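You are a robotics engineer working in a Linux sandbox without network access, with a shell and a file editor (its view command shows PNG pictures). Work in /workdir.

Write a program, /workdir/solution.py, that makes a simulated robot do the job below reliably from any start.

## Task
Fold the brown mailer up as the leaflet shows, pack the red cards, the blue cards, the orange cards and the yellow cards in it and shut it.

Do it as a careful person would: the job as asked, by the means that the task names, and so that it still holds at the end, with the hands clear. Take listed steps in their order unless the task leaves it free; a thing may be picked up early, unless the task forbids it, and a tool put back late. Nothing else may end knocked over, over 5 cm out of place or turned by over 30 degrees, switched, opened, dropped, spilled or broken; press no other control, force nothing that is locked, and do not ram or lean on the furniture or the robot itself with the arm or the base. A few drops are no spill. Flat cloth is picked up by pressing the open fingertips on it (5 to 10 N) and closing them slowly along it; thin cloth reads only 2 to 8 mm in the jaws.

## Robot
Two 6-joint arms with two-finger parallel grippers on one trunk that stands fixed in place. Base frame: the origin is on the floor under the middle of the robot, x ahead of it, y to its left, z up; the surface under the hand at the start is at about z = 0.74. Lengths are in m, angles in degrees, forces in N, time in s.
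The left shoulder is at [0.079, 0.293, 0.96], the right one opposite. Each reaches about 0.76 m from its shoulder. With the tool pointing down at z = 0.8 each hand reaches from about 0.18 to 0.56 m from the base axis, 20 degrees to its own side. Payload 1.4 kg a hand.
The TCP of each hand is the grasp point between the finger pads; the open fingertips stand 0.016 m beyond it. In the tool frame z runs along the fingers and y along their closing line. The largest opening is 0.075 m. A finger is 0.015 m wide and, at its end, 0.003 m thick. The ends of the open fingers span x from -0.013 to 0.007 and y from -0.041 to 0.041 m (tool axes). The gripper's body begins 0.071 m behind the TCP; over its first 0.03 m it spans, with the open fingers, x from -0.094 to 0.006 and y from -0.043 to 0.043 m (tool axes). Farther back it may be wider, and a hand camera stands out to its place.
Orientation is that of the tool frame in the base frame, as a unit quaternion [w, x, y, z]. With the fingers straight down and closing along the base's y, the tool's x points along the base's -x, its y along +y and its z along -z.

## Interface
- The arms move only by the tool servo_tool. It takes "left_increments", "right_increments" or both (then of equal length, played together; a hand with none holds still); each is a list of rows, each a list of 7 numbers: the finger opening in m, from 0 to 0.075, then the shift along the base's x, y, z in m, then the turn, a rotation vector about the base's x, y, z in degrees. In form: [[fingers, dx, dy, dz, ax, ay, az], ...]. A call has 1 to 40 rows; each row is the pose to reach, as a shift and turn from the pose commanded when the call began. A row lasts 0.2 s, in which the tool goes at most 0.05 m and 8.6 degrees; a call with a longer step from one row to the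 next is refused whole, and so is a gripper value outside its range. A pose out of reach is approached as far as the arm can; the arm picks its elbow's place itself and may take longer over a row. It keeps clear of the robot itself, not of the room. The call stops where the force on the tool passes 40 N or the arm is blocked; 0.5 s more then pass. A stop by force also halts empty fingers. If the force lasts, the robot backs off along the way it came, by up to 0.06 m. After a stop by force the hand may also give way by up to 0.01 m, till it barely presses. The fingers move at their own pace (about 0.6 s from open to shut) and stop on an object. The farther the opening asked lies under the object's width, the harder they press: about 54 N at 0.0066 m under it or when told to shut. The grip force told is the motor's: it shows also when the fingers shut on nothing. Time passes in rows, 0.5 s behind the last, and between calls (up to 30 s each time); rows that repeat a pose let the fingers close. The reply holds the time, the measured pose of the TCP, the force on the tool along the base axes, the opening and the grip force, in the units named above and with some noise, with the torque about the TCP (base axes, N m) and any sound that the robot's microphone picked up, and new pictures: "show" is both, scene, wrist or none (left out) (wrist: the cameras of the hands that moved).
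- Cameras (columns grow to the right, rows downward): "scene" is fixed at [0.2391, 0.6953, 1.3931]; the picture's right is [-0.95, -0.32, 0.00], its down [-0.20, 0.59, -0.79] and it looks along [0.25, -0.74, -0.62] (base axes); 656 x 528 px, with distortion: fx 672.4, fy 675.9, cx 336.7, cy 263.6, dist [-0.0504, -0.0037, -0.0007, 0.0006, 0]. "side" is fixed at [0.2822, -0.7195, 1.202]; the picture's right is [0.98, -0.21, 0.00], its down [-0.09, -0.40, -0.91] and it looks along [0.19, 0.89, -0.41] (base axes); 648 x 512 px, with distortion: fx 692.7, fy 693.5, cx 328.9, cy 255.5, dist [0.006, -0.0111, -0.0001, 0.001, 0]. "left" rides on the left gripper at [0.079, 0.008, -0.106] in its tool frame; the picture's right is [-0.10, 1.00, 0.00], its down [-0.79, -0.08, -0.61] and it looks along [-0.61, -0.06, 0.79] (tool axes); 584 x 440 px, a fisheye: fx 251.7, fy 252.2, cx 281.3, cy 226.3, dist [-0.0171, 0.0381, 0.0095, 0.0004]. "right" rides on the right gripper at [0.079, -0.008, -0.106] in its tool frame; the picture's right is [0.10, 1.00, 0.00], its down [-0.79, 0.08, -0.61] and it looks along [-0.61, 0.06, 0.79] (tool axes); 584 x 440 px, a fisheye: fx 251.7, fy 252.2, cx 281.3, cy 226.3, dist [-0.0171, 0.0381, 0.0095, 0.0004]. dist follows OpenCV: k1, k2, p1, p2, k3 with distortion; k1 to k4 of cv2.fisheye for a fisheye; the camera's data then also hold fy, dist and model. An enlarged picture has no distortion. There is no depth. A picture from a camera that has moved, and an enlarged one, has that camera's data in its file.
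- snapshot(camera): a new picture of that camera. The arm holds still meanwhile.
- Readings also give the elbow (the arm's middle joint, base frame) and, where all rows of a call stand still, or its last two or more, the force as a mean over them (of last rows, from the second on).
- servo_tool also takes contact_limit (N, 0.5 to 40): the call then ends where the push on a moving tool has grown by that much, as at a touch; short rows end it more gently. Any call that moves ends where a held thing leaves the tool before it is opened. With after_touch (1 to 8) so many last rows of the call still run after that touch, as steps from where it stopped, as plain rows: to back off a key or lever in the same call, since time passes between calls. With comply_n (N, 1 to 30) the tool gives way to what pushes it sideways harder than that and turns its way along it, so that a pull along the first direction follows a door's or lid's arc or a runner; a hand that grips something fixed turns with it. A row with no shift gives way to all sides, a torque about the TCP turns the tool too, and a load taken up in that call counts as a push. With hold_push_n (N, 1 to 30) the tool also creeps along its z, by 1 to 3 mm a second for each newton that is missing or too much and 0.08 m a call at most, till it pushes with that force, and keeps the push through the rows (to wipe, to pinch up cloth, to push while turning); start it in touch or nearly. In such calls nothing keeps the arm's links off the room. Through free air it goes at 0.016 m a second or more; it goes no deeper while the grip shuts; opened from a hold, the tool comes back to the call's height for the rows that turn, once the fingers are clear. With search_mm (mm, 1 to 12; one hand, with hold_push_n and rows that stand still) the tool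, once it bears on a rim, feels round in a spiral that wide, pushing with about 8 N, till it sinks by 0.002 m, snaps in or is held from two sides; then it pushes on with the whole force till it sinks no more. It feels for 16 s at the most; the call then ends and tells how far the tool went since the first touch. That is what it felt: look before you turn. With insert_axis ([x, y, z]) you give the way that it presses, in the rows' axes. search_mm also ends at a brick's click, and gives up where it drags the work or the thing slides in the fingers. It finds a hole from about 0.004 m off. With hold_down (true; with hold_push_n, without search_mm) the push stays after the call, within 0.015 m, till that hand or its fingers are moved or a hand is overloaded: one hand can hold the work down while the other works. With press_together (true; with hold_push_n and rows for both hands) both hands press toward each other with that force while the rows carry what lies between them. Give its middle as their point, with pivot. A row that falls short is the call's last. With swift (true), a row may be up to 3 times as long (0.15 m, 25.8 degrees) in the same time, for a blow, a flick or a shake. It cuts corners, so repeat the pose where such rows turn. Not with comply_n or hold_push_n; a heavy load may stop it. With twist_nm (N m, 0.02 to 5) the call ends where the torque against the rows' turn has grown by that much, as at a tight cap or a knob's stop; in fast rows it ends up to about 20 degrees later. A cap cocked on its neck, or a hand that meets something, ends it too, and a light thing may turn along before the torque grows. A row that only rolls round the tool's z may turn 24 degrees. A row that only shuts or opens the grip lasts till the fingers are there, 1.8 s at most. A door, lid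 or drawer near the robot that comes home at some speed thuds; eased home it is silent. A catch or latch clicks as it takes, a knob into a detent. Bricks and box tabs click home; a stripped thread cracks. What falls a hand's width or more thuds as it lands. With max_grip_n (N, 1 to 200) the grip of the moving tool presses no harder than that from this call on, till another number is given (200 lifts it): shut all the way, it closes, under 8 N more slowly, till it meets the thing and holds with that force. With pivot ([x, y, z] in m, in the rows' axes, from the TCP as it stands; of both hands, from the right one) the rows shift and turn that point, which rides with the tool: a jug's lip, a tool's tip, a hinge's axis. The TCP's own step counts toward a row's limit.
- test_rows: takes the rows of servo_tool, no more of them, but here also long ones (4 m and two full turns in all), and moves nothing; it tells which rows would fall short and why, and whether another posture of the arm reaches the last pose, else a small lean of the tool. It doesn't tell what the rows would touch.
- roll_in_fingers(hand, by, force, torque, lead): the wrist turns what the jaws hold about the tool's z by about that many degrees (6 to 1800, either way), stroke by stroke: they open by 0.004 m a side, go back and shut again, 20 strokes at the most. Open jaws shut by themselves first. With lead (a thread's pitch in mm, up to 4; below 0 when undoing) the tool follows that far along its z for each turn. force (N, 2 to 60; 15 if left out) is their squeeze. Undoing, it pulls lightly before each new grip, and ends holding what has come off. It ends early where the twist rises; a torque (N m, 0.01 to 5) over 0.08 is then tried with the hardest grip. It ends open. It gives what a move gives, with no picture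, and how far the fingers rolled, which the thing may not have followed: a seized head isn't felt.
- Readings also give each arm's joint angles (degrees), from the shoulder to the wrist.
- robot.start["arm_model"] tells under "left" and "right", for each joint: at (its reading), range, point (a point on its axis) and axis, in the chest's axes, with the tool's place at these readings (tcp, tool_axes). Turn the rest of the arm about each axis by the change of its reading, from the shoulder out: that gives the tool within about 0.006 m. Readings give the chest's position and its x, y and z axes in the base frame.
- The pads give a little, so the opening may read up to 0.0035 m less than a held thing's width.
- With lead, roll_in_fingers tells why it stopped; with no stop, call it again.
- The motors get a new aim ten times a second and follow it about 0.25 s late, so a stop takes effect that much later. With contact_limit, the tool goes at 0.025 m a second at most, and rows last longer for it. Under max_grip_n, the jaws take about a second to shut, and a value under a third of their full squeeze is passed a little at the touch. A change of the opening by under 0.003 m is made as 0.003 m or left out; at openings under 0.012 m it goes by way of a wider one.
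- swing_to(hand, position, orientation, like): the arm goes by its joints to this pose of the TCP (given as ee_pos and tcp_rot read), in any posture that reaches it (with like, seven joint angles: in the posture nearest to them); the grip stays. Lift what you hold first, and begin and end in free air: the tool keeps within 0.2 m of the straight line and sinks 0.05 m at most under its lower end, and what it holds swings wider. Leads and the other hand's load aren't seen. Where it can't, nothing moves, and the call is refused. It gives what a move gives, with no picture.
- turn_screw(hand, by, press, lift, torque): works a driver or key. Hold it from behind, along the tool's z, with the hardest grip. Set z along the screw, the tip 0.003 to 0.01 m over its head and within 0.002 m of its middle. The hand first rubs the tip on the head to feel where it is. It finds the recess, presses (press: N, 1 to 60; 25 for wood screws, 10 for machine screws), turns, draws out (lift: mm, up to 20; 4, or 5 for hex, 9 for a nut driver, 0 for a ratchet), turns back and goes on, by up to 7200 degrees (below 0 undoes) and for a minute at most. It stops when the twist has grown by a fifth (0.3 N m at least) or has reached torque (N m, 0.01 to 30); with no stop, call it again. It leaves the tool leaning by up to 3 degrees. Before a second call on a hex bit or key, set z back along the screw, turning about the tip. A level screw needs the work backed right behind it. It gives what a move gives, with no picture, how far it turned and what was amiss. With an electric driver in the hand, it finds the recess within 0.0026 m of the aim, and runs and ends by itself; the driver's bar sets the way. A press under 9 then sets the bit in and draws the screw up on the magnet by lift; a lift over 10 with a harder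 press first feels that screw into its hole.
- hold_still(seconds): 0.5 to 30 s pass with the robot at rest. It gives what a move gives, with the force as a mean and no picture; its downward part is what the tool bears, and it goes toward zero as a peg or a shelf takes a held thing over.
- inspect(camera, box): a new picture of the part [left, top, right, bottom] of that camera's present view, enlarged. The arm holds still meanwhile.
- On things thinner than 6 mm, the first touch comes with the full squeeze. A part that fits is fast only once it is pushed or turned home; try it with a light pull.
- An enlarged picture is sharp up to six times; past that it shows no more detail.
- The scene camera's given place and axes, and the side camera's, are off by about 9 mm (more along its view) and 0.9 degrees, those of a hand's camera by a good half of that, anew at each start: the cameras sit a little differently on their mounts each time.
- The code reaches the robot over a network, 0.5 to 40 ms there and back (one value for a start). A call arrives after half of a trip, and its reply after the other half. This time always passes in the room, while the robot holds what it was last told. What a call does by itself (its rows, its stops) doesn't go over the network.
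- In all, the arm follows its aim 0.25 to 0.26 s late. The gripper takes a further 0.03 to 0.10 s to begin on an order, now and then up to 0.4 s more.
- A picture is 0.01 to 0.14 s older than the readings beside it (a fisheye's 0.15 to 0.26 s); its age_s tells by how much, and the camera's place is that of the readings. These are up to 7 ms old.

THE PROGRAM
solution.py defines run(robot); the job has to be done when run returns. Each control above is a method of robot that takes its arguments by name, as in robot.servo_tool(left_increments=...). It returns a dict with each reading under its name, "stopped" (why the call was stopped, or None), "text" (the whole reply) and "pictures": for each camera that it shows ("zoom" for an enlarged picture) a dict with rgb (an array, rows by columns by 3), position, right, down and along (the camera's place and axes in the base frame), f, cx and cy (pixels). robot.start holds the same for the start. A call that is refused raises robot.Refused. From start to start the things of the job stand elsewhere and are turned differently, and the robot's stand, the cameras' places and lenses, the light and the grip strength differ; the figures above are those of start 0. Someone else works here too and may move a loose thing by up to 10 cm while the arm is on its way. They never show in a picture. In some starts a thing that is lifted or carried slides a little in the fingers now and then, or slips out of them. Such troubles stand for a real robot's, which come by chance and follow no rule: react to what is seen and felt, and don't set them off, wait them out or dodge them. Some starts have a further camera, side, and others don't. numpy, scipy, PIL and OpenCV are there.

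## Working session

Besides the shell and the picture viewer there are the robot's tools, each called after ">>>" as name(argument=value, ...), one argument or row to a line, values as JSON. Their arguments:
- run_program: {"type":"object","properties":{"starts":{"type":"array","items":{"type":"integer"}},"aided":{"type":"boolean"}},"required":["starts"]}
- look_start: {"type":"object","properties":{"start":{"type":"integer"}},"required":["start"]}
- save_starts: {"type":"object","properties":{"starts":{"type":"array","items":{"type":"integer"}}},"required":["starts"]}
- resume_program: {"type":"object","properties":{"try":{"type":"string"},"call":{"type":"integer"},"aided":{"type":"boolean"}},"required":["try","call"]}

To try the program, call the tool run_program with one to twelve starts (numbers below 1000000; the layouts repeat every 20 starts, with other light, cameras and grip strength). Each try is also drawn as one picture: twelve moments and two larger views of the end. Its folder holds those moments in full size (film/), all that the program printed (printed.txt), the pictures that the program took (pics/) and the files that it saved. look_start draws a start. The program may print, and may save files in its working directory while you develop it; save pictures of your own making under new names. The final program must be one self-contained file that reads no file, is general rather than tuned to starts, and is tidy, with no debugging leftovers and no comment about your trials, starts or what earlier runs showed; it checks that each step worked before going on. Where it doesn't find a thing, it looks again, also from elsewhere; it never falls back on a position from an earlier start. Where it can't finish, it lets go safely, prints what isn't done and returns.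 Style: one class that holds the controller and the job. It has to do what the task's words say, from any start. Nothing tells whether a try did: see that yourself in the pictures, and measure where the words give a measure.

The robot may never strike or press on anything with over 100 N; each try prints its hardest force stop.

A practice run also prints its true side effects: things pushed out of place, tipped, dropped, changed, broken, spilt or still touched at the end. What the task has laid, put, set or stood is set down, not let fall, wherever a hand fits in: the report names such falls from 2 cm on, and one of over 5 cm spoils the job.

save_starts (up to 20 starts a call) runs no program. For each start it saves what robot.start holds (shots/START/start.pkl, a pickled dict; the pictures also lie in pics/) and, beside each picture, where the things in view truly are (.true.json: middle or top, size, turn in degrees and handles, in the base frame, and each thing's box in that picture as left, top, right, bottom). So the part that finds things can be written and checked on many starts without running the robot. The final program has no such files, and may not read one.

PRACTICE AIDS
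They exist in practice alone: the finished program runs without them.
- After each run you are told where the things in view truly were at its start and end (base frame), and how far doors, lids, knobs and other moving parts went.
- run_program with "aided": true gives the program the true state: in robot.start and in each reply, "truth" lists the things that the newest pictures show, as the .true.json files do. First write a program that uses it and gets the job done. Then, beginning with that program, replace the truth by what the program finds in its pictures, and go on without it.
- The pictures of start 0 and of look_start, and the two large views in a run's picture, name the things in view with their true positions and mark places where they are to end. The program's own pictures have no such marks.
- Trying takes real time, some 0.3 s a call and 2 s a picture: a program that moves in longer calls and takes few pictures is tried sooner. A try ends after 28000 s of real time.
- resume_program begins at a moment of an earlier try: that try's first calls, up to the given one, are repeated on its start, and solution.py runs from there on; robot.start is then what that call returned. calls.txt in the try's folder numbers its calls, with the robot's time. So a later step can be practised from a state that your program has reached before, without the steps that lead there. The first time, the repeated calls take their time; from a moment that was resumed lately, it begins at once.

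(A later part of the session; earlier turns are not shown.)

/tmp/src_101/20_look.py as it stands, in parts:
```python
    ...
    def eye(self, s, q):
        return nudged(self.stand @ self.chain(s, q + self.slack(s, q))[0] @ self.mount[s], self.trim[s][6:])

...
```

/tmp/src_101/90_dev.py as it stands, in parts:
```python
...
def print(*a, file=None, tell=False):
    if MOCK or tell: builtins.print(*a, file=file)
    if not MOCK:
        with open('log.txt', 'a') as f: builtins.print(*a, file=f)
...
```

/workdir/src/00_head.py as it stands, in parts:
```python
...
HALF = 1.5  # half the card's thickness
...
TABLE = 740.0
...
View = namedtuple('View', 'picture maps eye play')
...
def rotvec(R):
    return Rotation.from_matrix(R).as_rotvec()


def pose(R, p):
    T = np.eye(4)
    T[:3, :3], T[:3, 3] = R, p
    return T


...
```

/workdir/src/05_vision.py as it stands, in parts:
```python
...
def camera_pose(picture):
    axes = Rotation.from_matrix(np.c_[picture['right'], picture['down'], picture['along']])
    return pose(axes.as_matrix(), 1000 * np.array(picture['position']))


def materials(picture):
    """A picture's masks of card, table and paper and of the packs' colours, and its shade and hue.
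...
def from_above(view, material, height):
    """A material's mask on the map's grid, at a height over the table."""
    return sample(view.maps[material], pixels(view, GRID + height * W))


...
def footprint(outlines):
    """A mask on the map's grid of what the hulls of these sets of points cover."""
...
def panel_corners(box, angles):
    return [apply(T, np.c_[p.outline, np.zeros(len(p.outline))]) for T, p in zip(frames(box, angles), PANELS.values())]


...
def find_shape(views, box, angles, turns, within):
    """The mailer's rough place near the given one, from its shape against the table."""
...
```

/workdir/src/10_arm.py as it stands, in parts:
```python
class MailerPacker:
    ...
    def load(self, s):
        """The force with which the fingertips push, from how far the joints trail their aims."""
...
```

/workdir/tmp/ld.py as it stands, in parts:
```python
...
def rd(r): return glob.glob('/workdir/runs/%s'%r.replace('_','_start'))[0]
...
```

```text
truly, parts that move: brown mailer left back ear turns from 90 (shut) to 0 (open) degrees: 0 at the start, 0 to 0 on the way, 0 at the end; brown mailer left wall top turns from 90 (shut) to 0 (open) degrees: 0 at the start, 0 to 0 on the way, 0 at the end; brown mailer left inner wall turns from 90 (shut) to 0 (open) degrees: 0 at the start, 0 to 0 on the way, 0 at the end; brown mailer left outer wall turns from 90 (shut) to 0 (open) degrees: 0 at the start, 0 to 0 on the way, 0 at the end; brown mailer left lid wing turns from 90 (shut) to 0 (open) degrees: 0 at the start, 0 to 0 on the way, 0 at the end; brown mailer right inner wall turns from 90 (shut) to 0 (open) degrees: 0 at the start, 0 to 0 on the way, 0 at the end; brown mailer right wall top turns from 90 (shut) to 0 (open) degrees: 0 at the start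, 0 to 0 on the way, 0 at the end; brown mailer lid turns from 90 (shut) to 0 (open) degrees: -0 at the start, -0 to -0 on the way, -0 at the end
SETBACK 210 j.survey(j.calibrate()) the flat blank is not to be seen
END call 210 t 252

start 114: the program ran to its end; ended at 1516 s after 744 calls; force stops 0; side effects: none; picture: runs/102_start114/film.png
truly, at the start (base frame, m): brown mailer middle [0.387, -0.012, 0.741], turned -91.0 degrees; red cards middle [0.493, 0.213, 0.749], turned 0.0 degrees; brown mailer inside top [0.391, -0.012, 0.743], turned -91.0 degrees; blue cards middle [0.595, -0.2, 0.749], turned 2.0 degrees; orange cards middle [0.585, 0.191, 0.749], turned 10.0 degrees; yellow cards middle [0.673, -0.243, 0.749], turned -16.0 degrees; pink ticket roll middle [0.288, -0.433, 0.755], turned -65.0 degrees; pink ticket roll middle [0.284, -0.36, 0.755], turned -90.0 degrees; pink ticket roll middle [0.36, -0.432, 0.755], turned -15.0 degrees; pink ticket roll middle [0.356, -0.358, 0.755], turned -40.0 degrees; pink ticket roll middle [0.422, -0.388, 0.755], turned 10.0 degrees; peg stand middle [0.547, -0.39, 0.767], turned -90.0 degrees; brown mailer right inner wall middle [0.384, -0.198, 0.741], turned to 0.0 degrees (shut 90.0, open 0.0); brown mailer left inner wall middle [0.391, 0.175, 0.741], turned to 0.0 degrees (shut 90.0, open 0.0); brown mailer right wall top middle [0.385, -0.167, 0.741], turned to 0.0 degrees (shut 90.0, open 0.0); brown mailer left wall top middle [0.39, 0.143, 0.741], turned to 0.0 degrees (shut 90.0, open 0.0)
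truly, at the end (base frame, m): brown mailer middle [0.416, -0.009, 0.741], turned -112.0 degrees; red cards middle [0.459, 0.014, 0.752], turned -21.0 degrees; brown mailer inside top [0.42, -0.011, 0.743], turned -112.0 degrees; blue cards middle [0.431, -0.057, 0.752], turned -21.0 degrees; orange cards middle [0.403, 0.037, 0.752], turned -21.0 degrees; yellow cards middle [0.377, -0.034, 0.752], turned -21.0 degrees; brown mailer right wall top middle [0.383, -0.093, 0.799], turned to 93.5 degrees (shut 90.0, open 0.0); brown mailer left wall top middle [0.449, 0.075, 0.799], turned to 91.8 degrees (shut 90.0, open 0.0); brown mailer right back ear middle [0.415, -0.106, 0.769], turned to 89.6 degrees (shut 90.0, open 0.0); brown mailer left front ear middle [0.416, 0.088, 0.77], turned to 89.6 degrees (shut 90.0, open 0.0); brown mailer right outer wall middle [0.381, -0.096, 0.771], turned to 89.5 degrees (shut 90.0, open 0.0); brown mailer right lid wing middle [0.387, -0.083, 0.776], turned to 96.4 degrees (shut 90.0, open 0.0); brown mailer right inner wall middle [0.384, -0.089, 0.771], turned to 85.8 degrees (shut 90.0, open 0.0); brown mailer left outer wall middle [0.451, 0.078, 0.771], turned to 89.5 degrees (shut 90.0, open 0.0); brown mailer left lid wing middle [0.447, 0.067, 0.776], turned to 89.5 degrees (shut 90.0, open 0.0); brown mailer left inner wall middle [0.448, 0.071, 0.771], turned to 87.5 degrees (shut 90.0, open 0.0)
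truly, parts that move: brown mailer right inner wall turns from 90 (shut) to 0 (open) degrees: 0 at the start, -0.1 to 110.1 on the way, 85.8 at the end; brown mailer left inner wall turns from 90 (shut) to 0 (open) degrees: 0 at the start, -0.1 to 101 on the way, 87.5 at the end; brown mailer right wall top turns from 90 (shut) to 0 (open) degrees: 0 at the start, 0 to 97.5 on the way, 93.5 at the end; brown mailer left wall top turns from 90 (shut) to 0 (open) degrees: 0 at the start, 0 to 98 on the way, 91.8 at the end; brown mailer left front ear turns from 90 (shut) to 0 (open) degrees: -0 at the start, -24.8 to 147.8 on the way, 89.6 at the end; brown mailer left outer wall turns from 90 (shut) to 0 (open) degrees: 0 at the start, -0.1 to 90.3 on the way, 89.5 at the end; brown mailer left back ear turns from 90 (shut) to 0 (open) degrees: 0 at the start, -12 to 151.2 on the way, 89.6 at the end; brown mailer left lid wing turns from 90 (shut) to 0 (open) degrees: 0 at the start, 0 to 156.8 on the way, 89.5 at the end
END call 744 t 1516

start 115: the program ran to its end; ended at 1478 s after 751 calls; force stops 0; side effects: none; picture: runs/102_start115/film.png
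truly, at the start (base frame, m): brown mailer middle [0.242, 0.133, 0.741], turned -92.0 degrees; red cards middle [0.399, 0.29, 0.749], turned 0.0 degrees; brown mailer inside top [0.246, 0.133, 0.743], turned -92.0 degrees; blue cards middle [0.432, -0.102, 0.749], turned 28.0 degrees; orange cards middle [0.512, 0.303, 0.749], turned 155.0 degrees; yellow cards middle [0.576, -0.145, 0.749], turned -7.0 degrees; brown mailer left back ear middle [0.338, 0.248, 0.741], turned to 0.0 degrees (shut 90.0, open 0.0); pink ticket roll middle [0.26, -0.332, 0.755], turned -15.0 degrees; brown mailer left wall top middle [0.248, 0.288, 0.741], turned to 0.0 degrees (shut 90.0, open 0.0); pink ticket roll middle [0.322, -0.288, 0.755], turned 10.0 degrees; brown mailer left outer wall middle [0.247, 0.256, 0.741], turned to 0.0 degrees (shut 90.0, open 0.0); brown mailer left lid wing middle [0.432, 0.23, 0.741], turned to 0.0 degrees (shut 90.0, open 0.0); brown mailer left inner wall middle [0.249, 0.32, 0.741], turned to 0.0 degrees (shut 90.0, open 0.0); peg stand middle [0.447, -0.29, 0.767], turned -90.0 degrees; brown mailer back wall middle [0.335, 0.13, 0.741], turned to -0.0 degrees (shut 90.0, open 0.0); brown mailer lid middle [0.427, 0.127, 0.741], turned to -0.0 degrees (shut 90.0, open 0.0)
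truly, at the end (base frame, m): brown mailer middle [0.387, 0.083, 0.741], turned -111.0 degrees; red cards middle [0.431, 0.105, 0.752], turned -20.0 degrees; brown mailer inside top [0.391, 0.081, 0.743], turned -111.0 degrees; blue cards middle [0.405, 0.037, 0.752], turned -21.0 degrees; orange cards middle [0.373, 0.127, 0.752], turned -21.0 degrees; yellow cards middle [0.352, 0.062, 0.752], turned -21.0 degrees; brown mailer left wall top middle [0.42, 0.167, 0.799], turned to 93.3 degrees (shut 90.0, open 0.0); brown mailer right wall top middle [0.355, -0.002, 0.799], turned to 93.4 degrees (shut 90.0, open 0.0); brown mailer left front ear middle [0.387, 0.179, 0.77], turned to 89.6 degrees (shut 90.0, open 0.0); brown mailer left lid wing middle [0.417, 0.159, 0.776], turned to 89.6 degrees (shut 90.0, open 0.0); brown mailer left outer wall middle [0.421, 0.17, 0.771], turned to 89.5 degrees (shut 90.0, open 0.0); brown mailer right back ear middle [0.388, -0.014, 0.769], turned to 89.6 degrees (shut 90.0, open 0.0); brown mailer left inner wall middle [0.419, 0.163, 0.771], turned to 86.0 degrees (shut 90.0, open 0.0); brown mailer right outer wall middle [0.354, -0.005, 0.771], turned to 89.5 degrees (shut 90.0, open 0.0); brown mailer right inner wall middle [0.356, 0.002, 0.771], turned to 85.8 degrees (shut 90.0, open 0.0); brown mailer right lid wing middle [0.358, 0.008, 0.776], turned to 96.1 degrees (shut 90.0, open 0.0)
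truly, parts that move: brown mailer left back ear turns from 90 (shut) to 0 (open) degrees: 0 at the start, -8.2 to 150.8 on the way, 89.6 at the end; brown mailer left wall top turns from 90 (shut) to 0 (open) degrees: 0 at the start, 0 to 98.3 on the way, 93.3 at the end; brown mailer left outer wall turns from 90 (shut) to 0 (open) degrees: 0 at the start, -0.1 to 90.4 on the way, 89.5 at the end; brown mailer left lid wing turns from 90 (shut) to 0 (open) degrees: 0 at the start, 0 to 165.5 on the way, 89.6 at the end; brown mailer left inner wall turns from 90 (shut) to 0 (open) degrees: 0 at the start, 0 to 99.1 on the way, 86 at the end; brown mailer back wall turns from 90 (shut) to 0 (open) degrees: -0 at the start, -0 to 138.7 on the way, 91 at the end; brown mailer lid turns from 90 (shut) to 0 (open) degrees: -0 at the start, -125.6 to 91.2 on the way, 91.1 at the end; brown mailer tuck flap turns from 90 (shut) to 0 (open) degrees: -0 at the start, -0 to 127.7 on the way, 88.4 at the end
END call 751 t 1478

start 116: the program ran to its end; ended at 1455 s after 720 calls; force stops 0; side effects: none; picture: runs/102_start116/film.png
truly, at the start (base frame, m): brown mailer middle [0.299, -0.017, 0.741], turned -74.0 degrees; red cards middle [0.415, 0.184, 0.749], turned 104.0 degrees; brown mailer inside top [0.303, -0.015, 0.743], turned -74.0 degrees; blue cards middle [0.43, -0.307, 0.749], turned -112.0 degrees; orange cards middle [0.685, 0.132, 0.749], turned 140.0 degrees; yellow cards middle [0.593, -0.16, 0.749], turned 129.0 degrees; brown mailer right outer wall middle [0.333, -0.134, 0.741], turned to 0.0 degrees (shut 90.0, open 0.0); brown mailer right wall top middle [0.342, -0.165, 0.741], turned to 0.0 degrees (shut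 90.0, open 0.0); brown mailer right front ear middle [0.244, -0.156, 0.741], turned to -0.0 degrees (shut 90.0, open 0.0); brown mailer right inner wall middle [0.351, -0.196, 0.741], turned to 0.0 degrees (shut 90.0, open 0.0); brown mailer right back ear middle [0.42, -0.105, 0.741], turned to 0.0 degrees (shut 90.0, open 0.0); brown mailer front wall middle [0.21, -0.042, 0.741], turned to 0.0 degrees (shut 90.0, open 0.0); brown mailer left outer wall middle [0.265, 0.101, 0.741], turned to 0.0 degrees (shut 90.0, open 0.0); brown mailer left back ear middle [0.355, 0.123, 0.741], turned to 0.0 degrees (shut 90.0, open 0.0); brown mailer left wall top middle [0.256, 0.132, 0.741], turned to 0.0 degrees (shut 90.0, open 0.0); brown mailer left inner wall middle [0.248, 0.163, 0.741], turned to 0.0 degrees (shut 90.0, open 0.0)
truly, at the end (base frame, m): brown mailer middle [0.398, -0.052, 0.741], turned -111.0 degrees; red cards middle [0.441, -0.032, 0.752], turned -22.0 degrees; brown mailer inside top [0.402, -0.053, 0.743], turned -111.0 degrees; blue cards middle [0.416, -0.096, 0.752], turned -21.0 degrees; orange cards middle [0.387, -0.006, 0.752], turned -22.0 degrees; yellow cards middle [0.364, -0.076, 0.752], turned 159.0 degrees; brown mailer right wall top middle [0.365, -0.136, 0.799], turned to 93.0 degrees (shut 90.0, open 0.0); brown mailer left wall top middle [0.431, 0.033, 0.799], turned to 92.3 degrees (shut 90.0, open 0.0); brown mailer left front ear middle [0.397, 0.045, 0.77], turned to 89.6 degrees (shut 90.0, open 0.0); brown mailer right back ear middle [0.398, -0.148, 0.769], turned to 89.6 degrees (shut 90.0, open 0.0); brown mailer right outer wall middle [0.364, -0.139, 0.771], turned to 89.5 degrees (shut 90.0, open 0.0); brown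 mailer right lid wing middle [0.369, -0.127, 0.776], turned to 92.6 degrees (shut 90.0, open 0.0); brown mailer right inner wall middle [0.367, -0.132, 0.771], turned to 86.3 degrees (shut 90.0, open 0.0); brown mailer left outer wall middle [0.432, 0.036, 0.771], turned to 89.5 degrees (shut 90.0, open 0.0); brown mailer left lid wing middle [0.428, 0.025, 0.776], turned to 89.9 degrees (shut 90.0, open 0.0); brown mailer left inner wall middle [0.429, 0.029, 0.771], turned to 87.0 degrees (shut 90.0, open 0.0)
truly, parts that move: brown mailer right outer wall turns from 90 (shut) to 0 (open) degrees: 0 at the start, -0.1 to 90 on the way, 89.5 at the end; brown mailer right wall top turns from 90 (shut) to 0 (open) degrees: 0 at the start, 0 to 96.9 on the way, 93 at the end; brown mailer right front ear turns from 90 (shut) to 0 (open) degrees: -0 at the start, -12.7 to 155.7 on the way, 89.6 at the end; brown mailer right inner wall turns from 90 (shut) to 0 (open) degrees: 0 at the start, -0.1 to 110.4 on the way, 86.3 at the end; brown mailer right back ear turns from 90 (shut) to 0 (open) degrees: 0 at the start, -5.3 to 153.2 on the way, 89.6 at the end; brown mailer front wall turns from 90 (shut) to 0 (open) degrees: 0 at the start, 0 to 140.8 on the way, 89.4 at the end; brown mailer left outer wall turns from 90 (shut) to 0 (open) degrees: 0 at the start, -0.1 to 90.4 on the way, 89.5 at the end; brown mailer left back ear turns from 90 (shut) to 0 (open) degrees: 0 at the start, -5.3 to 148.7 on the way, 89.6 at the end
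END call 720 t 1455

start 117: the program ran to its end; ended at 1478 s after 735 calls; force stops 0; side effects: none; picture: runs/102_start117/film.png
truly, at the start (base frame, m): brown mailer middle [0.419, 0.044, 0.741], turned -65.0 degrees; red cards middle [0.534, 0.315, 0.749], turned -97.0 degrees; brown mailer inside top [0.422, 0.046, 0.743], turned -65.0 degrees; blue cards middle [0.6, -0.123, 0.749], turned -173.0 degrees; orange cards middle [0.699, 0.31, 0.749], turned 88.0 degrees; yellow cards middle [0.72, -0.112, 0.749], turned 175.0 degrees; pink ticket roll middle [0.338, -0.333, 0.755], turned -65.0 degrees; pink ticket roll middle [0.41, -0.332, 0.755], turned -15.0 degrees; brown mailer left inner wall middle [0.341, 0.214, 0.741], turned to 0.0 degrees (shut 90.0, open 0.0); brown mailer left wall top middle [0.354, 0.185, 0.741], turned to 0.0 degrees (shut 90.0, open 0.0); brown mailer left outer wall middle [0.367, 0.155, 0.741], turned to 0.0 degrees (shut 90.0, open 0.0); brown mailer left back ear middle [0.452, 0.19, 0.741], turned to 0.0 degrees (shut 90.0, open 0.0); brown mailer left front ear middle [0.286, 0.113, 0.741], turned to -0.0 degrees (shut 90.0, open 0.0); pink ticket roll middle [0.334, -0.26, 0.755], turned -90.0 degrees; pink ticket roll middle [0.472, -0.288, 0.755], turned 10.0 degrees; pink ticket roll middle [0.406, -0.258, 0.755], turned -40.0 degrees
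truly, at the end (base frame, m): brown mailer middle [0.391, 0.073, 0.741], turned -112.0 degrees; red cards middle [0.436, 0.09, 0.752], turned 157.0 degrees; brown mailer inside top [0.395, 0.071, 0.743], turned -112.0 degrees; blue cards middle [0.407, 0.025, 0.752], turned 158.0 degrees; orange cards middle [0.376, 0.114, 0.752], turned -22.0 degrees; yellow cards middle [0.35, 0.047, 0.752], turned 157.0 degrees; brown mailer right wall top middle [0.357, -0.011, 0.799], turned to 93.5 degrees (shut 90.0, open 0.0); brown mailer left wall top middle [0.425, 0.156, 0.799], turned to 92.3 degrees (shut 90.0, open 0.0); brown mailer left front ear middle [0.392, 0.17, 0.77], turned to 89.6 degrees (shut 90.0, open 0.0); brown mailer right back ear middle [0.39, -0.024, 0.769], turned to 89.6 degrees (shut 90.0, open 0.0); brown mailer right outer wall middle [0.356, -0.014, 0.771], turned to 89.5 degrees (shut 90.0, open 0.0); brown mailer left lid wing middle [0.421, 0.149, 0.776], turned to 90.0 degrees (shut 90.0, open 0.0); brown mailer left outer wall middle [0.426, 0.159, 0.771], turned to 89.5 degrees (shut 90.0, open 0.0); brown mailer left inner wall middle [0.423, 0.153, 0.771], turned to 87.0 degrees (shut 90.0, open 0.0); brown mailer right lid wing middle [0.361, -0.001, 0.776], turned to 96.1 degrees (shut 90.0, open 0.0); brown mailer right inner wall middle [0.358, -0.008, 0.771], turned to 85.8 degrees (shut 90.0, open 0.0)
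truly, parts that move: brown mailer left inner wall turns from 90 (shut) to 0 (open) degrees: 0 at the start, -0.1 to 107.7 on the way, 87 at the end; brown mailer left wall top turns from 90 (shut) to 0 (open) degrees: 0 at the start, 0 to 98.2 on the way, 92.3 at the end; brown mailer left outer wall turns from 90 (shut) to 0 (open) degrees: 0 at the start, -0.1 to 90.4 on the way, 89.5 at the end; brown mailer left back ear turns from 90 (shut) to 0 (open) degrees: 0 at the start, -5.3 to 148 on the way, 89.6 at the end; brown mailer left front ear turns from 90 (shut) to 0 (open) degrees: -0 at the start, -21.5 to 151.2 on the way, 89.6 at the end; brown mailer right front ear turns from 90 (shut) to 0 (open) degrees: -0 at the start, -21.5 to 155.8 on the way, 89.6 at the end; brown mailer left lid wing turns from 90 (shut) to 0 (open) degrees: 0 at the start, 0 to 158.3 on the way, 90 at the end; brown mailer back wall turns from 90 (shut) to 0 (open) degrees: -0 at the start, -0.1 to 137.2 on the way, 91 at the end
END call 735 t 1478

start 118: the program ran to its end; ended at 1613 s after 818 calls; force stops 0; side effects: none; picture: runs/102_start118/film.png
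truly, at the start (base frame, m): brown mailer middle [0.359, -0.143, 0.741], turned -91.0 degrees; red cards middle [0.512, 0.086, 0.749], turned 16.0 degrees; brown mailer inside top [0.363, -0.143, 0.743], turned -91.0 degrees; blue cards middle [0.488, -0.334, 0.749], turned -45.0 degrees; orange cards middle [0.655, 0.003, 0.749], turned 72.0 degrees; yellow cards middle [0.632, -0.323, 0.749], turned 176.0 degrees; brown mailer right outer wall middle [0.358, -0.266, 0.741], turned to 0.0 degrees (shut 90.0, open 0.0); brown mailer right front ear middle [0.266, -0.261, 0.741], turned to -0.0 degrees (shut 90.0, open 0.0); brown mailer right wall top middle [0.358, -0.298, 0.741], turned to 0.0 degrees (shut 90.0, open 0.0); brown mailer right inner wall middle [0.357, -0.33, 0.741], turned to 0.0 degrees (shut 90.0, open 0.0); brown mailer front wall middle [0.266, -0.142, 0.741], turned to 0.0 degrees (shut 90.0, open 0.0); brown mailer right back ear middle [0.45, -0.263, 0.741], turned to 0.0 degrees (shut 90.0, open 0.0); brown mailer back wall middle [0.452, -0.144, 0.741], turned to -0.0 degrees (shut 90.0, open 0.0); brown mailer left outer wall middle [0.36, -0.021, 0.741], turned to 0.0 degrees (shut 90.0, open 0.0); brown mailer left front ear middle [0.268, -0.024, 0.741], turned to -0.0 degrees (shut 90.0, open 0.0); pink ticket roll middle [0.356, -0.458, 0.755], turned -40.0 degrees
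truly, at the end (base frame, m): brown mailer middle [0.41, -0.045, 0.741], turned -110.0 degrees; red cards middle [0.452, -0.025, 0.752], turned -21.0 degrees; brown mailer inside top [0.413, -0.047, 0.743], turned -110.0 degrees; blue cards middle [0.432, -0.091, 0.752], turned -18.0 degrees; orange cards middle [0.398, -0.003, 0.752], turned -21.0 degrees; yellow cards middle [0.379, -0.071, 0.752], turned 162.0 degrees; brown mailer right wall top middle [0.378, -0.13, 0.799], turned to 90.6 degrees (shut 90.0, open 0.0); brown mailer left wall top middle [0.441, 0.039, 0.799], turned to 90.8 degrees (shut 90.0, open 0.0); brown mailer right back ear middle [0.411, -0.142, 0.769], turned to 89.6 degrees (shut 90.0, open 0.0); brown mailer left front ear middle [0.407, 0.052, 0.77], turned to 89.6 degrees (shut 90.0, open 0.0); brown mailer right outer wall middle [0.377, -0.133, 0.771], turned to 89.5 degrees (shut 90.0, open 0.0); brown mailer right lid wing middle [0.382, -0.121, 0.776], turned to 93.5 degrees (shut 90.0, open 0.0); brown mailer right inner wall middle [0.38, -0.126, 0.771], turned to 88.7 degrees (shut 90.0, open 0.0); brown mailer left outer wall middle [0.442, 0.043, 0.771], turned to 89.5 degrees (shut 90.0, open 0.0); brown mailer left lid wing middle [0.438, 0.032, 0.776], turned to 89.8 degrees (shut 90.0, open 0.0); brown mailer left inner wall middle [0.439, 0.036, 0.771], turned to 88.5 degrees (shut 90.0, open 0.0)
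truly, parts that move: brown mailer right outer wall turns from 90 (shut) to 0 (open) degrees: 0 at the start, -0.1 to 90 on the way, 89.5 at the end; brown mailer right front ear turns from 90 (shut) to 0 (open) degrees: -0 at the start, -14.8 to 155.5 on the way, 89.6 at the end; brown mailer right wall top turns from 90 (shut) to 0 (open) degrees: 0 at the start, -0.4 to 97.2 on the way, 90.6 at the end; brown mailer right inner wall turns from 90 (shut) to 0 (open) degrees: 0 at the start, -0.2 to 110.3 on the way, 88.7 at the end; brown mailer front wall turns from 90 (shut) to 0 (open) degrees: 0 at the start, 0 to 141.8 on the way, 89.4 at the end; brown mailer right back ear turns from 90 (shut) to 0 (open) degrees: 0 at the start, -6 to 155.4 on the way, 89.6 at the end; brown mailer back wall turns from 90 (shut) to 0 (open) degrees: -0 at the start, -0 to 137.6 on the way, 90.8 at the end; brown mailer left outer wall turns from 90 (shut) to 0 (open) degrees: 0 at the start, -0.1 to 90.4 on the way, 89.5 at the end
END call 818 t 1612

start 119: the program ran to its end; ended at 1462 s after 733 calls; force stops 0; side effects: none; picture: runs/102_start119/film.png
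truly, at the start (base frame, m): brown mailer middle [0.326, 0.06, 0.741], turned -113.0 degrees; red cards middle [0.569, 0.188, 0.749], turned -108.0 degrees; brown mailer inside top [0.33, 0.059, 0.743], turned -113.0 degrees; blue cards middle [0.342, -0.214, 0.749], turned -77.0 degrees; orange cards middle [0.705, 0.225, 0.749], turned -75.0 degrees; yellow cards middle [0.568, -0.185, 0.749], turned -153.0 degrees; brown mailer left wall top middle [0.388, 0.202, 0.741], turned to 0.0 degrees (shut 90.0, open 0.0); brown mailer left inner wall middle [0.401, 0.232, 0.741], turned to 0.0 degrees (shut 90.0, open 0.0); brown mailer left outer wall middle [0.375, 0.173, 0.741], turned to 0.0 degrees (shut 90.0, open 0.0); brown mailer right back ear middle [0.364, -0.085, 0.741], turned to 0.0 degrees (shut 90.0, open 0.0); brown mailer right wall top middle [0.265, -0.082, 0.741], turned to 0.0 degrees (shut 90.0, open 0.0); brown mailer right inner wall middle [0.252, -0.111, 0.741], turned to 0.0 degrees (shut 90.0, open 0.0); brown mailer right outer wall middle [0.278, -0.052, 0.741], turned to 0.0 degrees (shut 90.0, open 0.0); brown mailer left front ear middle [0.289, 0.205, 0.741], turned to -0.0 degrees (shut 90.0, open 0.0); brown mailer left back ear middle [0.458, 0.132, 0.741], turned to 0.0 degrees (shut 90.0, open 0.0); brown mailer right lid wing middle [0.456, -0.109, 0.741], turned to 0.0 degrees (shut 90.0, open 0.0)
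truly, at the end (base frame, m): brown mailer middle [0.401, 0.041, 0.741], turned -111.0 degrees; red cards middle [0.443, 0.059, 0.752], turned 158.0 degrees; brown mailer inside top [0.405, 0.039, 0.743], turned -111.0 degrees; blue cards middle [0.419, -0.006, 0.752], turned -21.0 degrees; orange cards middle [0.389, 0.084, 0.752], turned 159.0 degrees; yellow cards middle [0.365, 0.017, 0.752], turned -21.0 degrees; brown mailer right wall top middle [0.368, -0.043, 0.799], turned to 93.5 degrees (shut 90.0, open 0.0); brown mailer left wall top middle [0.434, 0.125, 0.799], turned to 92.5 degrees (shut 90.0, open 0.0); brown mailer right back ear middle [0.401, -0.056, 0.769], turned to 89.6 degrees (shut 90.0, open 0.0); brown mailer left front ear middle [0.4, 0.138, 0.77], turned to 89.6 degrees (shut 90.0, open 0.0); brown mailer right outer wall middle [0.367, -0.046, 0.771], turned to 89.5 degrees (shut 90.0, open 0.0); brown mailer right lid wing middle [0.372, -0.033, 0.776], turned to 96.7 degrees (shut 90.0, open 0.0); brown mailer right inner wall middle [0.369, -0.04, 0.771], turned to 85.8 degrees (shut 90.0, open 0.0); brown mailer left outer wall middle [0.435, 0.128, 0.771], turned to 89.5 degrees (shut 90.0, open 0.0); brown mailer left lid wing middle [0.431, 0.117, 0.776], turned to 89.4 degrees (shut 90.0, open 0.0); brown mailer right front ear middle [0.335, -0.03, 0.77], turned to 89.6 degrees (shut 90.0, open 0.0)
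truly, parts that move: brown mailer left wall top turns from 90 (shut) to 0 (open) degrees: 0 at the start, 0 to 98.1 on the way, 92.5 at the end; brown mailer left inner wall turns from 90 (shut) to 0 (open) degrees: 0 at the start, 0 to 99.6 on the way, 86.8 at the end; brown mailer left outer wall turns from 90 (shut) to 0 (open) degrees: 0 at the start, -0.1 to 90.4 on the way, 89.5 at the end; brown mailer right back ear turns from 90 (shut) to 0 (open) degrees: 0 at the start, -10.5 to 151.5 on the way, 89.6 at the end; brown mailer right wall top turns from 90 (shut) to 0 (open) degrees: 0 at the start, 0 to 95.1 on the way, 93.5 at the end; brown mailer right inner wall turns from 90 (shut) to 0 (open) degrees: 0 at the start, 0 to 110.2 on the way, 85.8 at the end; brown mailer right outer wall turns from 90 (shut) to 0 (open) degrees: 0 at the start, -0.1 to 90 on the way, 89.5 at the end; brown mailer left front ear turns from 90 (shut) to 0 (open) degrees: -0 at the start, -12.8 to 149 on the way, 89.6 at the end
END call 733 t 1462
```

```bash
cd /workdir && cat runs/102_start113/log.txt; ls runs/102_start113; cat tmp/ld.py; python3 - <<'P'
import cv2,numpy as np,glob
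d='runs/102_start113/pics/'
fs=sorted(glob.glob(d+'000_*.png')); print(fs)
ims=[cv2.resize(cv2.imread(f),(584,440)) for f in fs]; ims+=[ims[0]*0]*(-len(ims)%2)
cv2.imwrite('tmp/m1.png',np.vstack([np.hstack(ims[i:i+2]) for i in range(0,len(ims),2)]))
P
```

```text
still -41.6
still -33.0
still -34.9
still -34.1
SETBACK 210 j.survey(j.calibrate()) the flat blank is not to be seen
END call 210 t 252
calls.txt
film
film.png
log.txt
log_000_start.pkl
log_053_tour.pkl
log_105_tour.pkl
log_157_tour.pkl
log_209_tour.pkl
moves.pkl
pics
printed.txt
solution.py
"""helpers: load a job from a checkpoint"""
import sys,pickle,glob; sys.path.insert(0,'/workdir')
import solution as S
from solution import *
import builtins; print=builtins.print
def rd(r): return glob.glob('/workdir/runs/%s'%r.replace('_','_start'))[0]
def job(r,ck):
    j=Dev.__new__(Dev); d,n=pickle.load(open(rd(r)+'/ck_%s.pkl'%ck,'rb')); j.__dict__.update(d); j.goal={s:Way(*w) for s,w in j.goal.items()}; return j
def logs(r,tag): return sorted(glob.glob(rd(r)+'/log_*_%s.pkl'%tag),key=lambda f:int(f.split('_')[-2]))
def ld(f): return pickle.load(open(f,'rb'))
def views_of(d): return [View(p,materials(p),e,pl) for p,e,pl in d[0]]
def pairs(r):
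    num=lambda f:int(f.split('_')[-2]); T=logs(r,'truth')
    return [(f,t) for f in logs(r,'look') for t in T if 0<num(t)-num(f)<=2]
['runs/102_start113/pics/000_left.png', 'runs/102_start113/pics/000_right.png', 'runs/102_start113/pics/000_scene.png', 'runs/102_start113/pics/000_side.png']
```

View /workdir/tmp/m1.png

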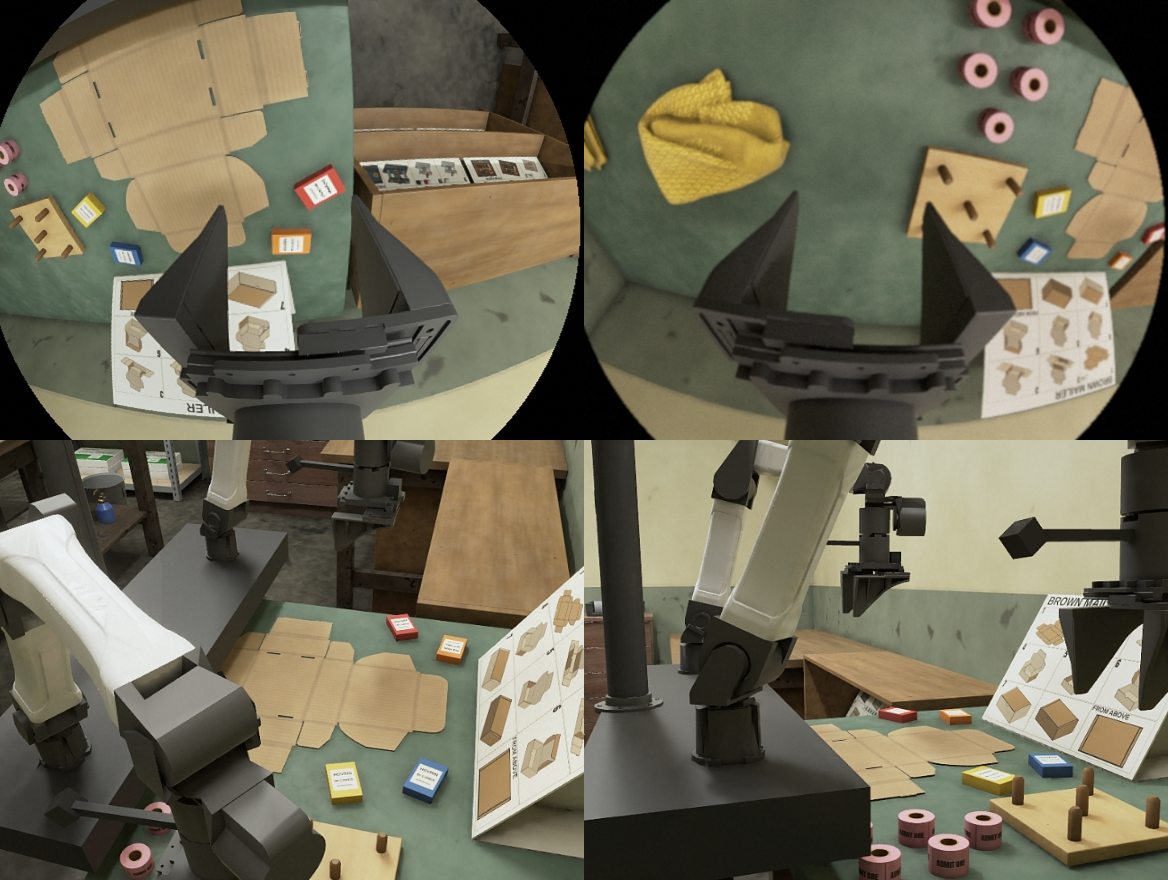

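```bash
cd /workdir && cat tmp/ov.py | head -30; cat runs/102_start113/pics/001_scene.json; ls runs/102_start113/pics | grep -E 'scene|side' | grep png | tr '\n' ' '; cat > tmp/fb.py <<'P'
import sys; sys.path.insert(0,'/workdir/tmp')
from ld import *
import json
def pic(f):
    p=json.load(open(f[:-4]+'.json')); p['rgb']=cv2.imread(f)[...,::-1].copy(); return p
def V_(p): return View(p,materials(p),camera_pose(p),(9,.9))
if __name__=='__main__':
    d=rd('102_113')+'/pics/'
    views=[V_(pic(d+'000_%s.png'%c)) for c in('scene','side')]
    rough=find_shape(views, pose(np.eye(3), [330, 0, TABLE + HALF]), {}, np.arange(-45, 46, 3), 220)
    print(rough[:2,3],np.degrees(rotvec(rough[:3,:3])))
    im=np.hstack([np.uint8(127+127*(from_above(v,'card',2)-from_above(v,'table',2)))[::-1,::-1] for v in views]+[255*footprint(panel_corners(rough,{}))[::-1,::-1]])
    cv2.imwrite('/workdir/tmp/m1.png',cv2.resize(im,None,fx=1.6,fy=1.6))
P
python3 tmp/fb.py
```

```text
"""ov.py run ck index... : overlay of the fit on logged looks"""
import sys; sys.path.insert(0,'/workdir/tmp')
from ld import *
r=sys.argv[1]; j=Dev.__new__(Dev); out=[]
L=logs(r,'look')
for k in map(int,sys.argv[2:]):
    f=L[k] if k<0 else min(L,key=lambda f:abs(int(f.split('_')[-2])-k))
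    d=ld(f); vs=views_of(d); j.angles=d[2]; j.locked={k:90 for k in d[2] if d[2][k]==90 and k!='lid'}
    fit=j.match(vs,d[1],d[2],d[3]); print(f[-20:],'%.2f'%fit.score,(fit.box-d[1])[:2,3],['%.2f'%agreement([v],fit.box,fit.angles) for v in vs],{short(n):round(fit.angles[n]) for n in d[3]})
    row=[]
    for v in vs:
        im=v.picture['rgb'].copy(); i,fl,at,n,e=edge_evidence(v,frames(fit.box,fit.angles),1)
        c=np.clip(np.int32(pixels(v,apply(fit.box,(20,0,30)))),(140,120),np.array(im.shape[1::-1])-(140,120))-(140,120)
        im=cv2.resize(im[c[1]:c[1]+240,c[0]:c[0]+280],None,fx=1.6,fy=1.6)
        for p,x in zip(at,e.max(1)): cv2.circle(im,tuple(np.int32((p-c+.5)*1.6)),1,(0,255,0) if x>.2 else (255,0,0) if x<-.4 else (0,0,255),-1)
        row.append(im)
    row+=[0*row[0]]*(3-len(row)); out.append(np.hstack(row))
cv2.imwrite('/workdir/tmp/m1.png',np.vstack(out)[...,::-1])
{"position": [0.536, -0.7461, 1.4709], "right": [0.9651, 0.2619, 0.0], "down": [0.1643, -0.6056, -0.7786], "along": [-0.2039, 0.7514, -0.6275], "f": 680.9, "cx": 336.7, "cy": 263.6, "fy": 684.4, "dist": [-0.0504, -0.0037, -0.0007, 0.0006, 0], "model": "radial", "age_s": 0.111}000_scene.png 000_side.png 001_scene.png 002_side.png 003_scene.png 004_side.png 064_scene.png 065_scene.png 066_side.png 125_scene.png 126_scene.png 127_side.png 183_scene.png 184_scene.png 185_side.png 239_scene.png [250.   8.] [0. 0. 3.]
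```

View /workdir/tmp/m1.png

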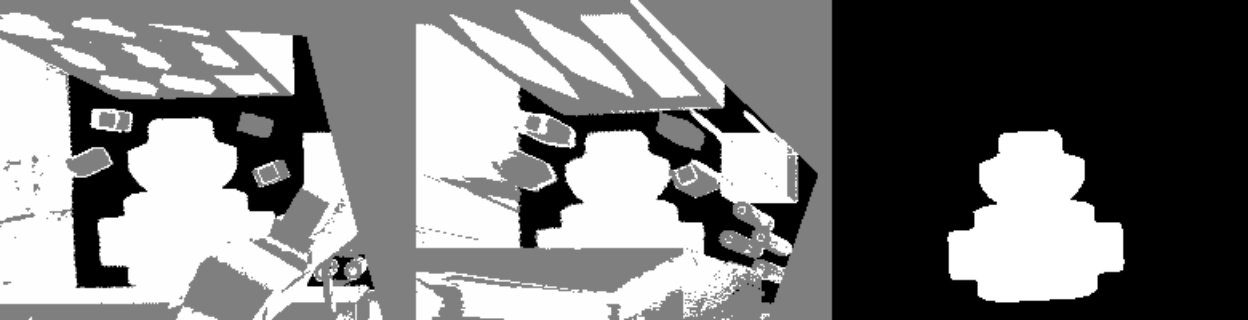

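```bash
cd /workdir && ls shots | sort -n | tr '\n' ' '; df -h . | tail -1; du -sh shots runs; nproc
```

```text
0 1 2 3 4 5 6 7 8 9 10 11 12 13 14 15 16 17 18 19 /dev/vda        252G   22G   60G  27% /
102M	shots
20G	runs
2
```

>>> save_starts(
  starts=[1000,1001,1002,1003,1004,1005,1006,1007,1008,1009,1010,1011,1012,1013,1014,1015,1016,1017,1018,113],
)

```text
shots/1000: start.pkl, pics/000_scene.true.json, pics/000_right.true.json, pics/000_left.true.json, pics/000_side.true.json
shots/1001: start.pkl, pics/000_scene.true.json, pics/000_right.true.json, pics/000_left.true.json, pics/000_side.true.json
shots/1002: start.pkl, pics/000_scene.true.json, pics/000_right.true.json, pics/000_left.true.json, pics/000_side.true.json
shots/1003: start.pkl, pics/000_scene.true.json, pics/000_right.true.json, pics/000_left.true.json, pics/000_side.true.json
shots/1004: start.pkl, pics/000_scene.true.json, pics/000_right.true.json, pics/000_left.true.json, pics/000_side.true.json
shots/1005: start.pkl, pics/000_scene.true.json, pics/000_right.true.json, pics/000_left.true.json, pics/000_side.true.json
shots/1006: start.pkl, pics/000_scene.true.json, pics/000_right.true.json, pics/000_left.true.json, pics/000_side.true.json
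shots/1007: start.pkl, pics/000_scene.true.json, pics/000_right.true.json, pics/000_left.true.json, pics/000_side.true.json
shots/1008: start.pkl, pics/000_scene.true.json, pics/000_right.true.json, pics/000_left.true.json, pics/000_side.true.json
shots/1009: start.pkl, pics/000_scene.true.json, pics/000_right.true.json, pics/000_left.true.json, pics/000_side.true.json
shots/1010: start.pkl, pics/000_scene.true.json, pics/000_right.true.json, pics/000_left.true.json, pics/000_side.true.json
shots/1011: start.pkl, pics/000_scene.true.json, pics/000_right.true.json, pics/000_left.true.json, pics/000_side.true.json
shots/1012: start.pkl, pics/000_scene.true.json, pics/000_right.true.json, pics/000_left.true.json, pics/000_side.true.json
shots/1013: start.pkl, pics/000_scene.true.json, pics/000_right.true.json, pics/000_left.true.json, pics/000_side.true.json
shots/1014: start.pkl, pics/000_scene.true.json, pics/000_right.true.json, pics/000_left.true.json, pics/000_side.true.json
shots/1015: start.pkl, pics/000_scene.true.json, pics/000_right.true.json, pics/000_left.true.json, pics/000_side.true.json
shots/1016: start.pkl, pics/000_scene.true.json, pics/000_right.true.json, pics/000_left.true.json, pics/000_side.true.json
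shots/1017: start.pkl, pics/000_scene.true.json, pics/000_right.true.json, pics/000_left.true.json, pics/000_side.true.json
shots/1018: start.pkl, pics/000_scene.true.json, pics/000_right.true.json, pics/000_left.true.json, pics/000_side.true.json
shots/113: start.pkl, pics/000_scene.true.json, pics/000_right.true.json, pics/000_left.true.json, pics/000_side.true.json
```

>>> save_starts(
  starts=[1019,1020,1021,1022,1023,1024,1025,1026,1027,1028,1029,1030,1031,1032,1033,1034,1035,1036,1037,1038],
)

```text
shots/1019: start.pkl, pics/000_scene.true.json, pics/000_right.true.json, pics/000_left.true.json, pics/000_side.true.json
shots/1020: start.pkl, pics/000_scene.true.json, pics/000_right.true.json, pics/000_left.true.json, pics/000_side.true.json
shots/1021: start.pkl, pics/000_scene.true.json, pics/000_right.true.json, pics/000_left.true.json, pics/000_side.true.json
shots/1022: start.pkl, pics/000_scene.true.json, pics/000_right.true.json, pics/000_left.true.json, pics/000_side.true.json
shots/1023: start.pkl, pics/000_scene.true.json, pics/000_right.true.json, pics/000_left.true.json, pics/000_side.true.json
shots/1024: start.pkl, pics/000_scene.true.json, pics/000_right.true.json, pics/000_left.true.json, pics/000_side.true.json
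shots/1025: start.pkl, pics/000_scene.true.json, pics/000_right.true.json, pics/000_left.true.json, pics/000_side.true.json
shots/1026: start.pkl, pics/000_scene.true.json, pics/000_right.true.json, pics/000_left.true.json, pics/000_side.true.json
shots/1027: start.pkl, pics/000_scene.true.json, pics/000_right.true.json, pics/000_left.true.json, pics/000_side.true.json
shots/1028: start.pkl, pics/000_scene.true.json, pics/000_right.true.json, pics/000_left.true.json, pics/000_side.true.json
shots/1029: start.pkl, pics/000_scene.true.json, pics/000_right.true.json, pics/000_left.true.json, pics/000_side.true.json
shots/1030: start.pkl, pics/000_scene.true.json, pics/000_right.true.json, pics/000_left.true.json, pics/000_side.true.json
shots/1031: start.pkl, pics/000_scene.true.json, pics/000_right.true.json, pics/000_left.true.json, pics/000_side.true.json
shots/1032: start.pkl, pics/000_scene.true.json, pics/000_right.true.json, pics/000_left.true.json, pics/000_side.true.json
shots/1033: start.pkl, pics/000_scene.true.json, pics/000_right.true.json, pics/000_left.true.json, pics/000_side.true.json
shots/1034: start.pkl, pics/000_scene.true.json, pics/000_right.true.json, pics/000_left.true.json, pics/000_side.true.json
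shots/1035: start.pkl, pics/000_scene.true.json, pics/000_right.true.json, pics/000_left.true.json, pics/000_side.true.json
shots/1036: start.pkl, pics/000_scene.true.json, pics/000_right.true.json, pics/000_left.true.json, pics/000_side.true.json
shots/1037: start.pkl, pics/000_scene.true.json, pics/000_right.true.json, pics/000_left.true.json, pics/000_side.true.json
shots/1038: start.pkl, pics/000_scene.true.json, pics/000_right.true.json, pics/000_left.true.json, pics/000_side.true.json
```

>>> save_starts(
  starts=[1039,1040,1041,1042,1043,1044,1045,1046,1047,1048,1049,1050,1051,1052,1053,1054,1055,1056,1057,1058],
)

```text
shots/1039: start.pkl, pics/000_scene.true.json, pics/000_right.true.json, pics/000_left.true.json, pics/000_side.true.json
shots/1040: start.pkl, pics/000_scene.true.json, pics/000_right.true.json, pics/000_left.true.json, pics/000_side.true.json
shots/1041: start.pkl, pics/000_scene.true.json, pics/000_right.true.json, pics/000_left.true.json, pics/000_side.true.json
shots/1042: start.pkl, pics/000_scene.true.json, pics/000_right.true.json, pics/000_left.true.json, pics/000_side.true.json
shots/1043: start.pkl, pics/000_scene.true.json, pics/000_right.true.json, pics/000_left.true.json, pics/000_side.true.json
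shots/1044: start.pkl, pics/000_scene.true.json, pics/000_right.true.json, pics/000_left.true.json, pics/000_side.true.json
shots/1045: start.pkl, pics/000_scene.true.json, pics/000_right.true.json, pics/000_left.true.json, pics/000_side.true.json
shots/1046: start.pkl, pics/000_scene.true.json, pics/000_right.true.json, pics/000_left.true.json, pics/000_side.true.json
shots/1047: start.pkl, pics/000_scene.true.json, pics/000_right.true.json, pics/000_left.true.json, pics/000_side.true.json
shots/1048: start.pkl, pics/000_scene.true.json, pics/000_right.true.json, pics/000_left.true.json, pics/000_side.true.json
shots/1049: start.pkl, pics/000_scene.true.json, pics/000_right.true.json, pics/000_left.true.json, pics/000_side.true.json
shots/1050: start.pkl, pics/000_scene.true.json, pics/000_right.true.json, pics/000_left.true.json, pics/000_side.true.json
shots/1051: start.pkl, pics/000_scene.true.json, pics/000_right.true.json, pics/000_left.true.json, pics/000_side.true.json
shots/1052: start.pkl, pics/000_scene.true.json, pics/000_right.true.json, pics/000_left.true.json, pics/000_side.true.json
shots/1053: start.pkl, pics/000_scene.true.json, pics/000_right.true.json, pics/000_left.true.json, pics/000_side.true.json
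shots/1054: start.pkl, pics/000_scene.true.json, pics/000_right.true.json, pics/000_left.true.json, pics/000_side.true.json
shots/1055: start.pkl, pics/000_scene.true.json, pics/000_right.true.json, pics/000_left.true.json, pics/000_side.true.json
shots/1056: start.pkl, pics/000_scene.true.json, pics/000_right.true.json, pics/000_left.true.json, pics/000_side.true.json
shots/1057: start.pkl, pics/000_scene.true.json, pics/000_right.true.json, pics/000_left.true.json, pics/000_side.true.json
shots/1058: start.pkl, pics/000_scene.true.json, pics/000_right.true.json, pics/000_left.true.json, pics/000_side.true.json
```

>>> save_starts(
  starts=[1059,1060,1061,1062,1063,1064,1065,1066,1067,1068,1069,1070,1071,1072,1073,1074,1075,1076,1077,1078],
)

```text
shots/1059: start.pkl, pics/000_scene.true.json, pics/000_right.true.json, pics/000_left.true.json, pics/000_side.true.json
shots/1060: start.pkl, pics/000_scene.true.json, pics/000_right.true.json, pics/000_left.true.json, pics/000_side.true.json
shots/1061: start.pkl, pics/000_scene.true.json, pics/000_right.true.json, pics/000_left.true.json, pics/000_side.true.json
shots/1062: start.pkl, pics/000_scene.true.json, pics/000_right.true.json, pics/000_left.true.json, pics/000_side.true.json
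shots/1063: start.pkl, pics/000_scene.true.json, pics/000_right.true.json, pics/000_left.true.json, pics/000_side.true.json
shots/1064: start.pkl, pics/000_scene.true.json, pics/000_right.true.json, pics/000_left.true.json, pics/000_side.true.json
shots/1065: start.pkl, pics/000_scene.true.json, pics/000_right.true.json, pics/000_left.true.json, pics/000_side.true.json
shots/1066: start.pkl, pics/000_scene.true.json, pics/000_right.true.json, pics/000_left.true.json, pics/000_side.true.json
shots/1067: start.pkl, pics/000_scene.true.json, pics/000_right.true.json, pics/000_left.true.json, pics/000_side.true.json
shots/1068: start.pkl, pics/000_scene.true.json, pics/000_right.true.json, pics/000_left.true.json, pics/000_side.true.json
shots/1069: start.pkl, pics/000_scene.true.json, pics/000_right.true.json, pics/000_left.true.json, pics/000_side.true.json
shots/1070: start.pkl, pics/000_scene.true.json, pics/000_right.true.json, pics/000_left.true.json, pics/000_side.true.json
shots/1071: start.pkl, pics/000_scene.true.json, pics/000_right.true.json, pics/000_left.true.json, pics/000_side.true.json
shots/1072: start.pkl, pics/000_scene.true.json, pics/000_right.true.json, pics/000_left.true.json, pics/000_side.true.json
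shots/1073: start.pkl, pics/000_scene.true.json, pics/000_right.true.json, pics/000_left.true.json, pics/000_side.true.json
shots/1074: start.pkl, pics/000_scene.true.json, pics/000_right.true.json, pics/000_left.true.json, pics/000_side.true.json
shots/1075: start.pkl, pics/000_scene.true.json, pics/000_right.true.json, pics/000_left.true.json, pics/000_side.true.json
shots/1076: start.pkl, pics/000_scene.true.json, pics/000_right.true.json, pics/000_left.true.json, pics/000_side.true.json
shots/1077: start.pkl, pics/000_scene.true.json, pics/000_right.true.json, pics/000_left.true.json, pics/000_side.true.json
shots/1078: start.pkl, pics/000_scene.true.json, pics/000_right.true.json, pics/000_left.true.json, pics/000_side.true.json
```

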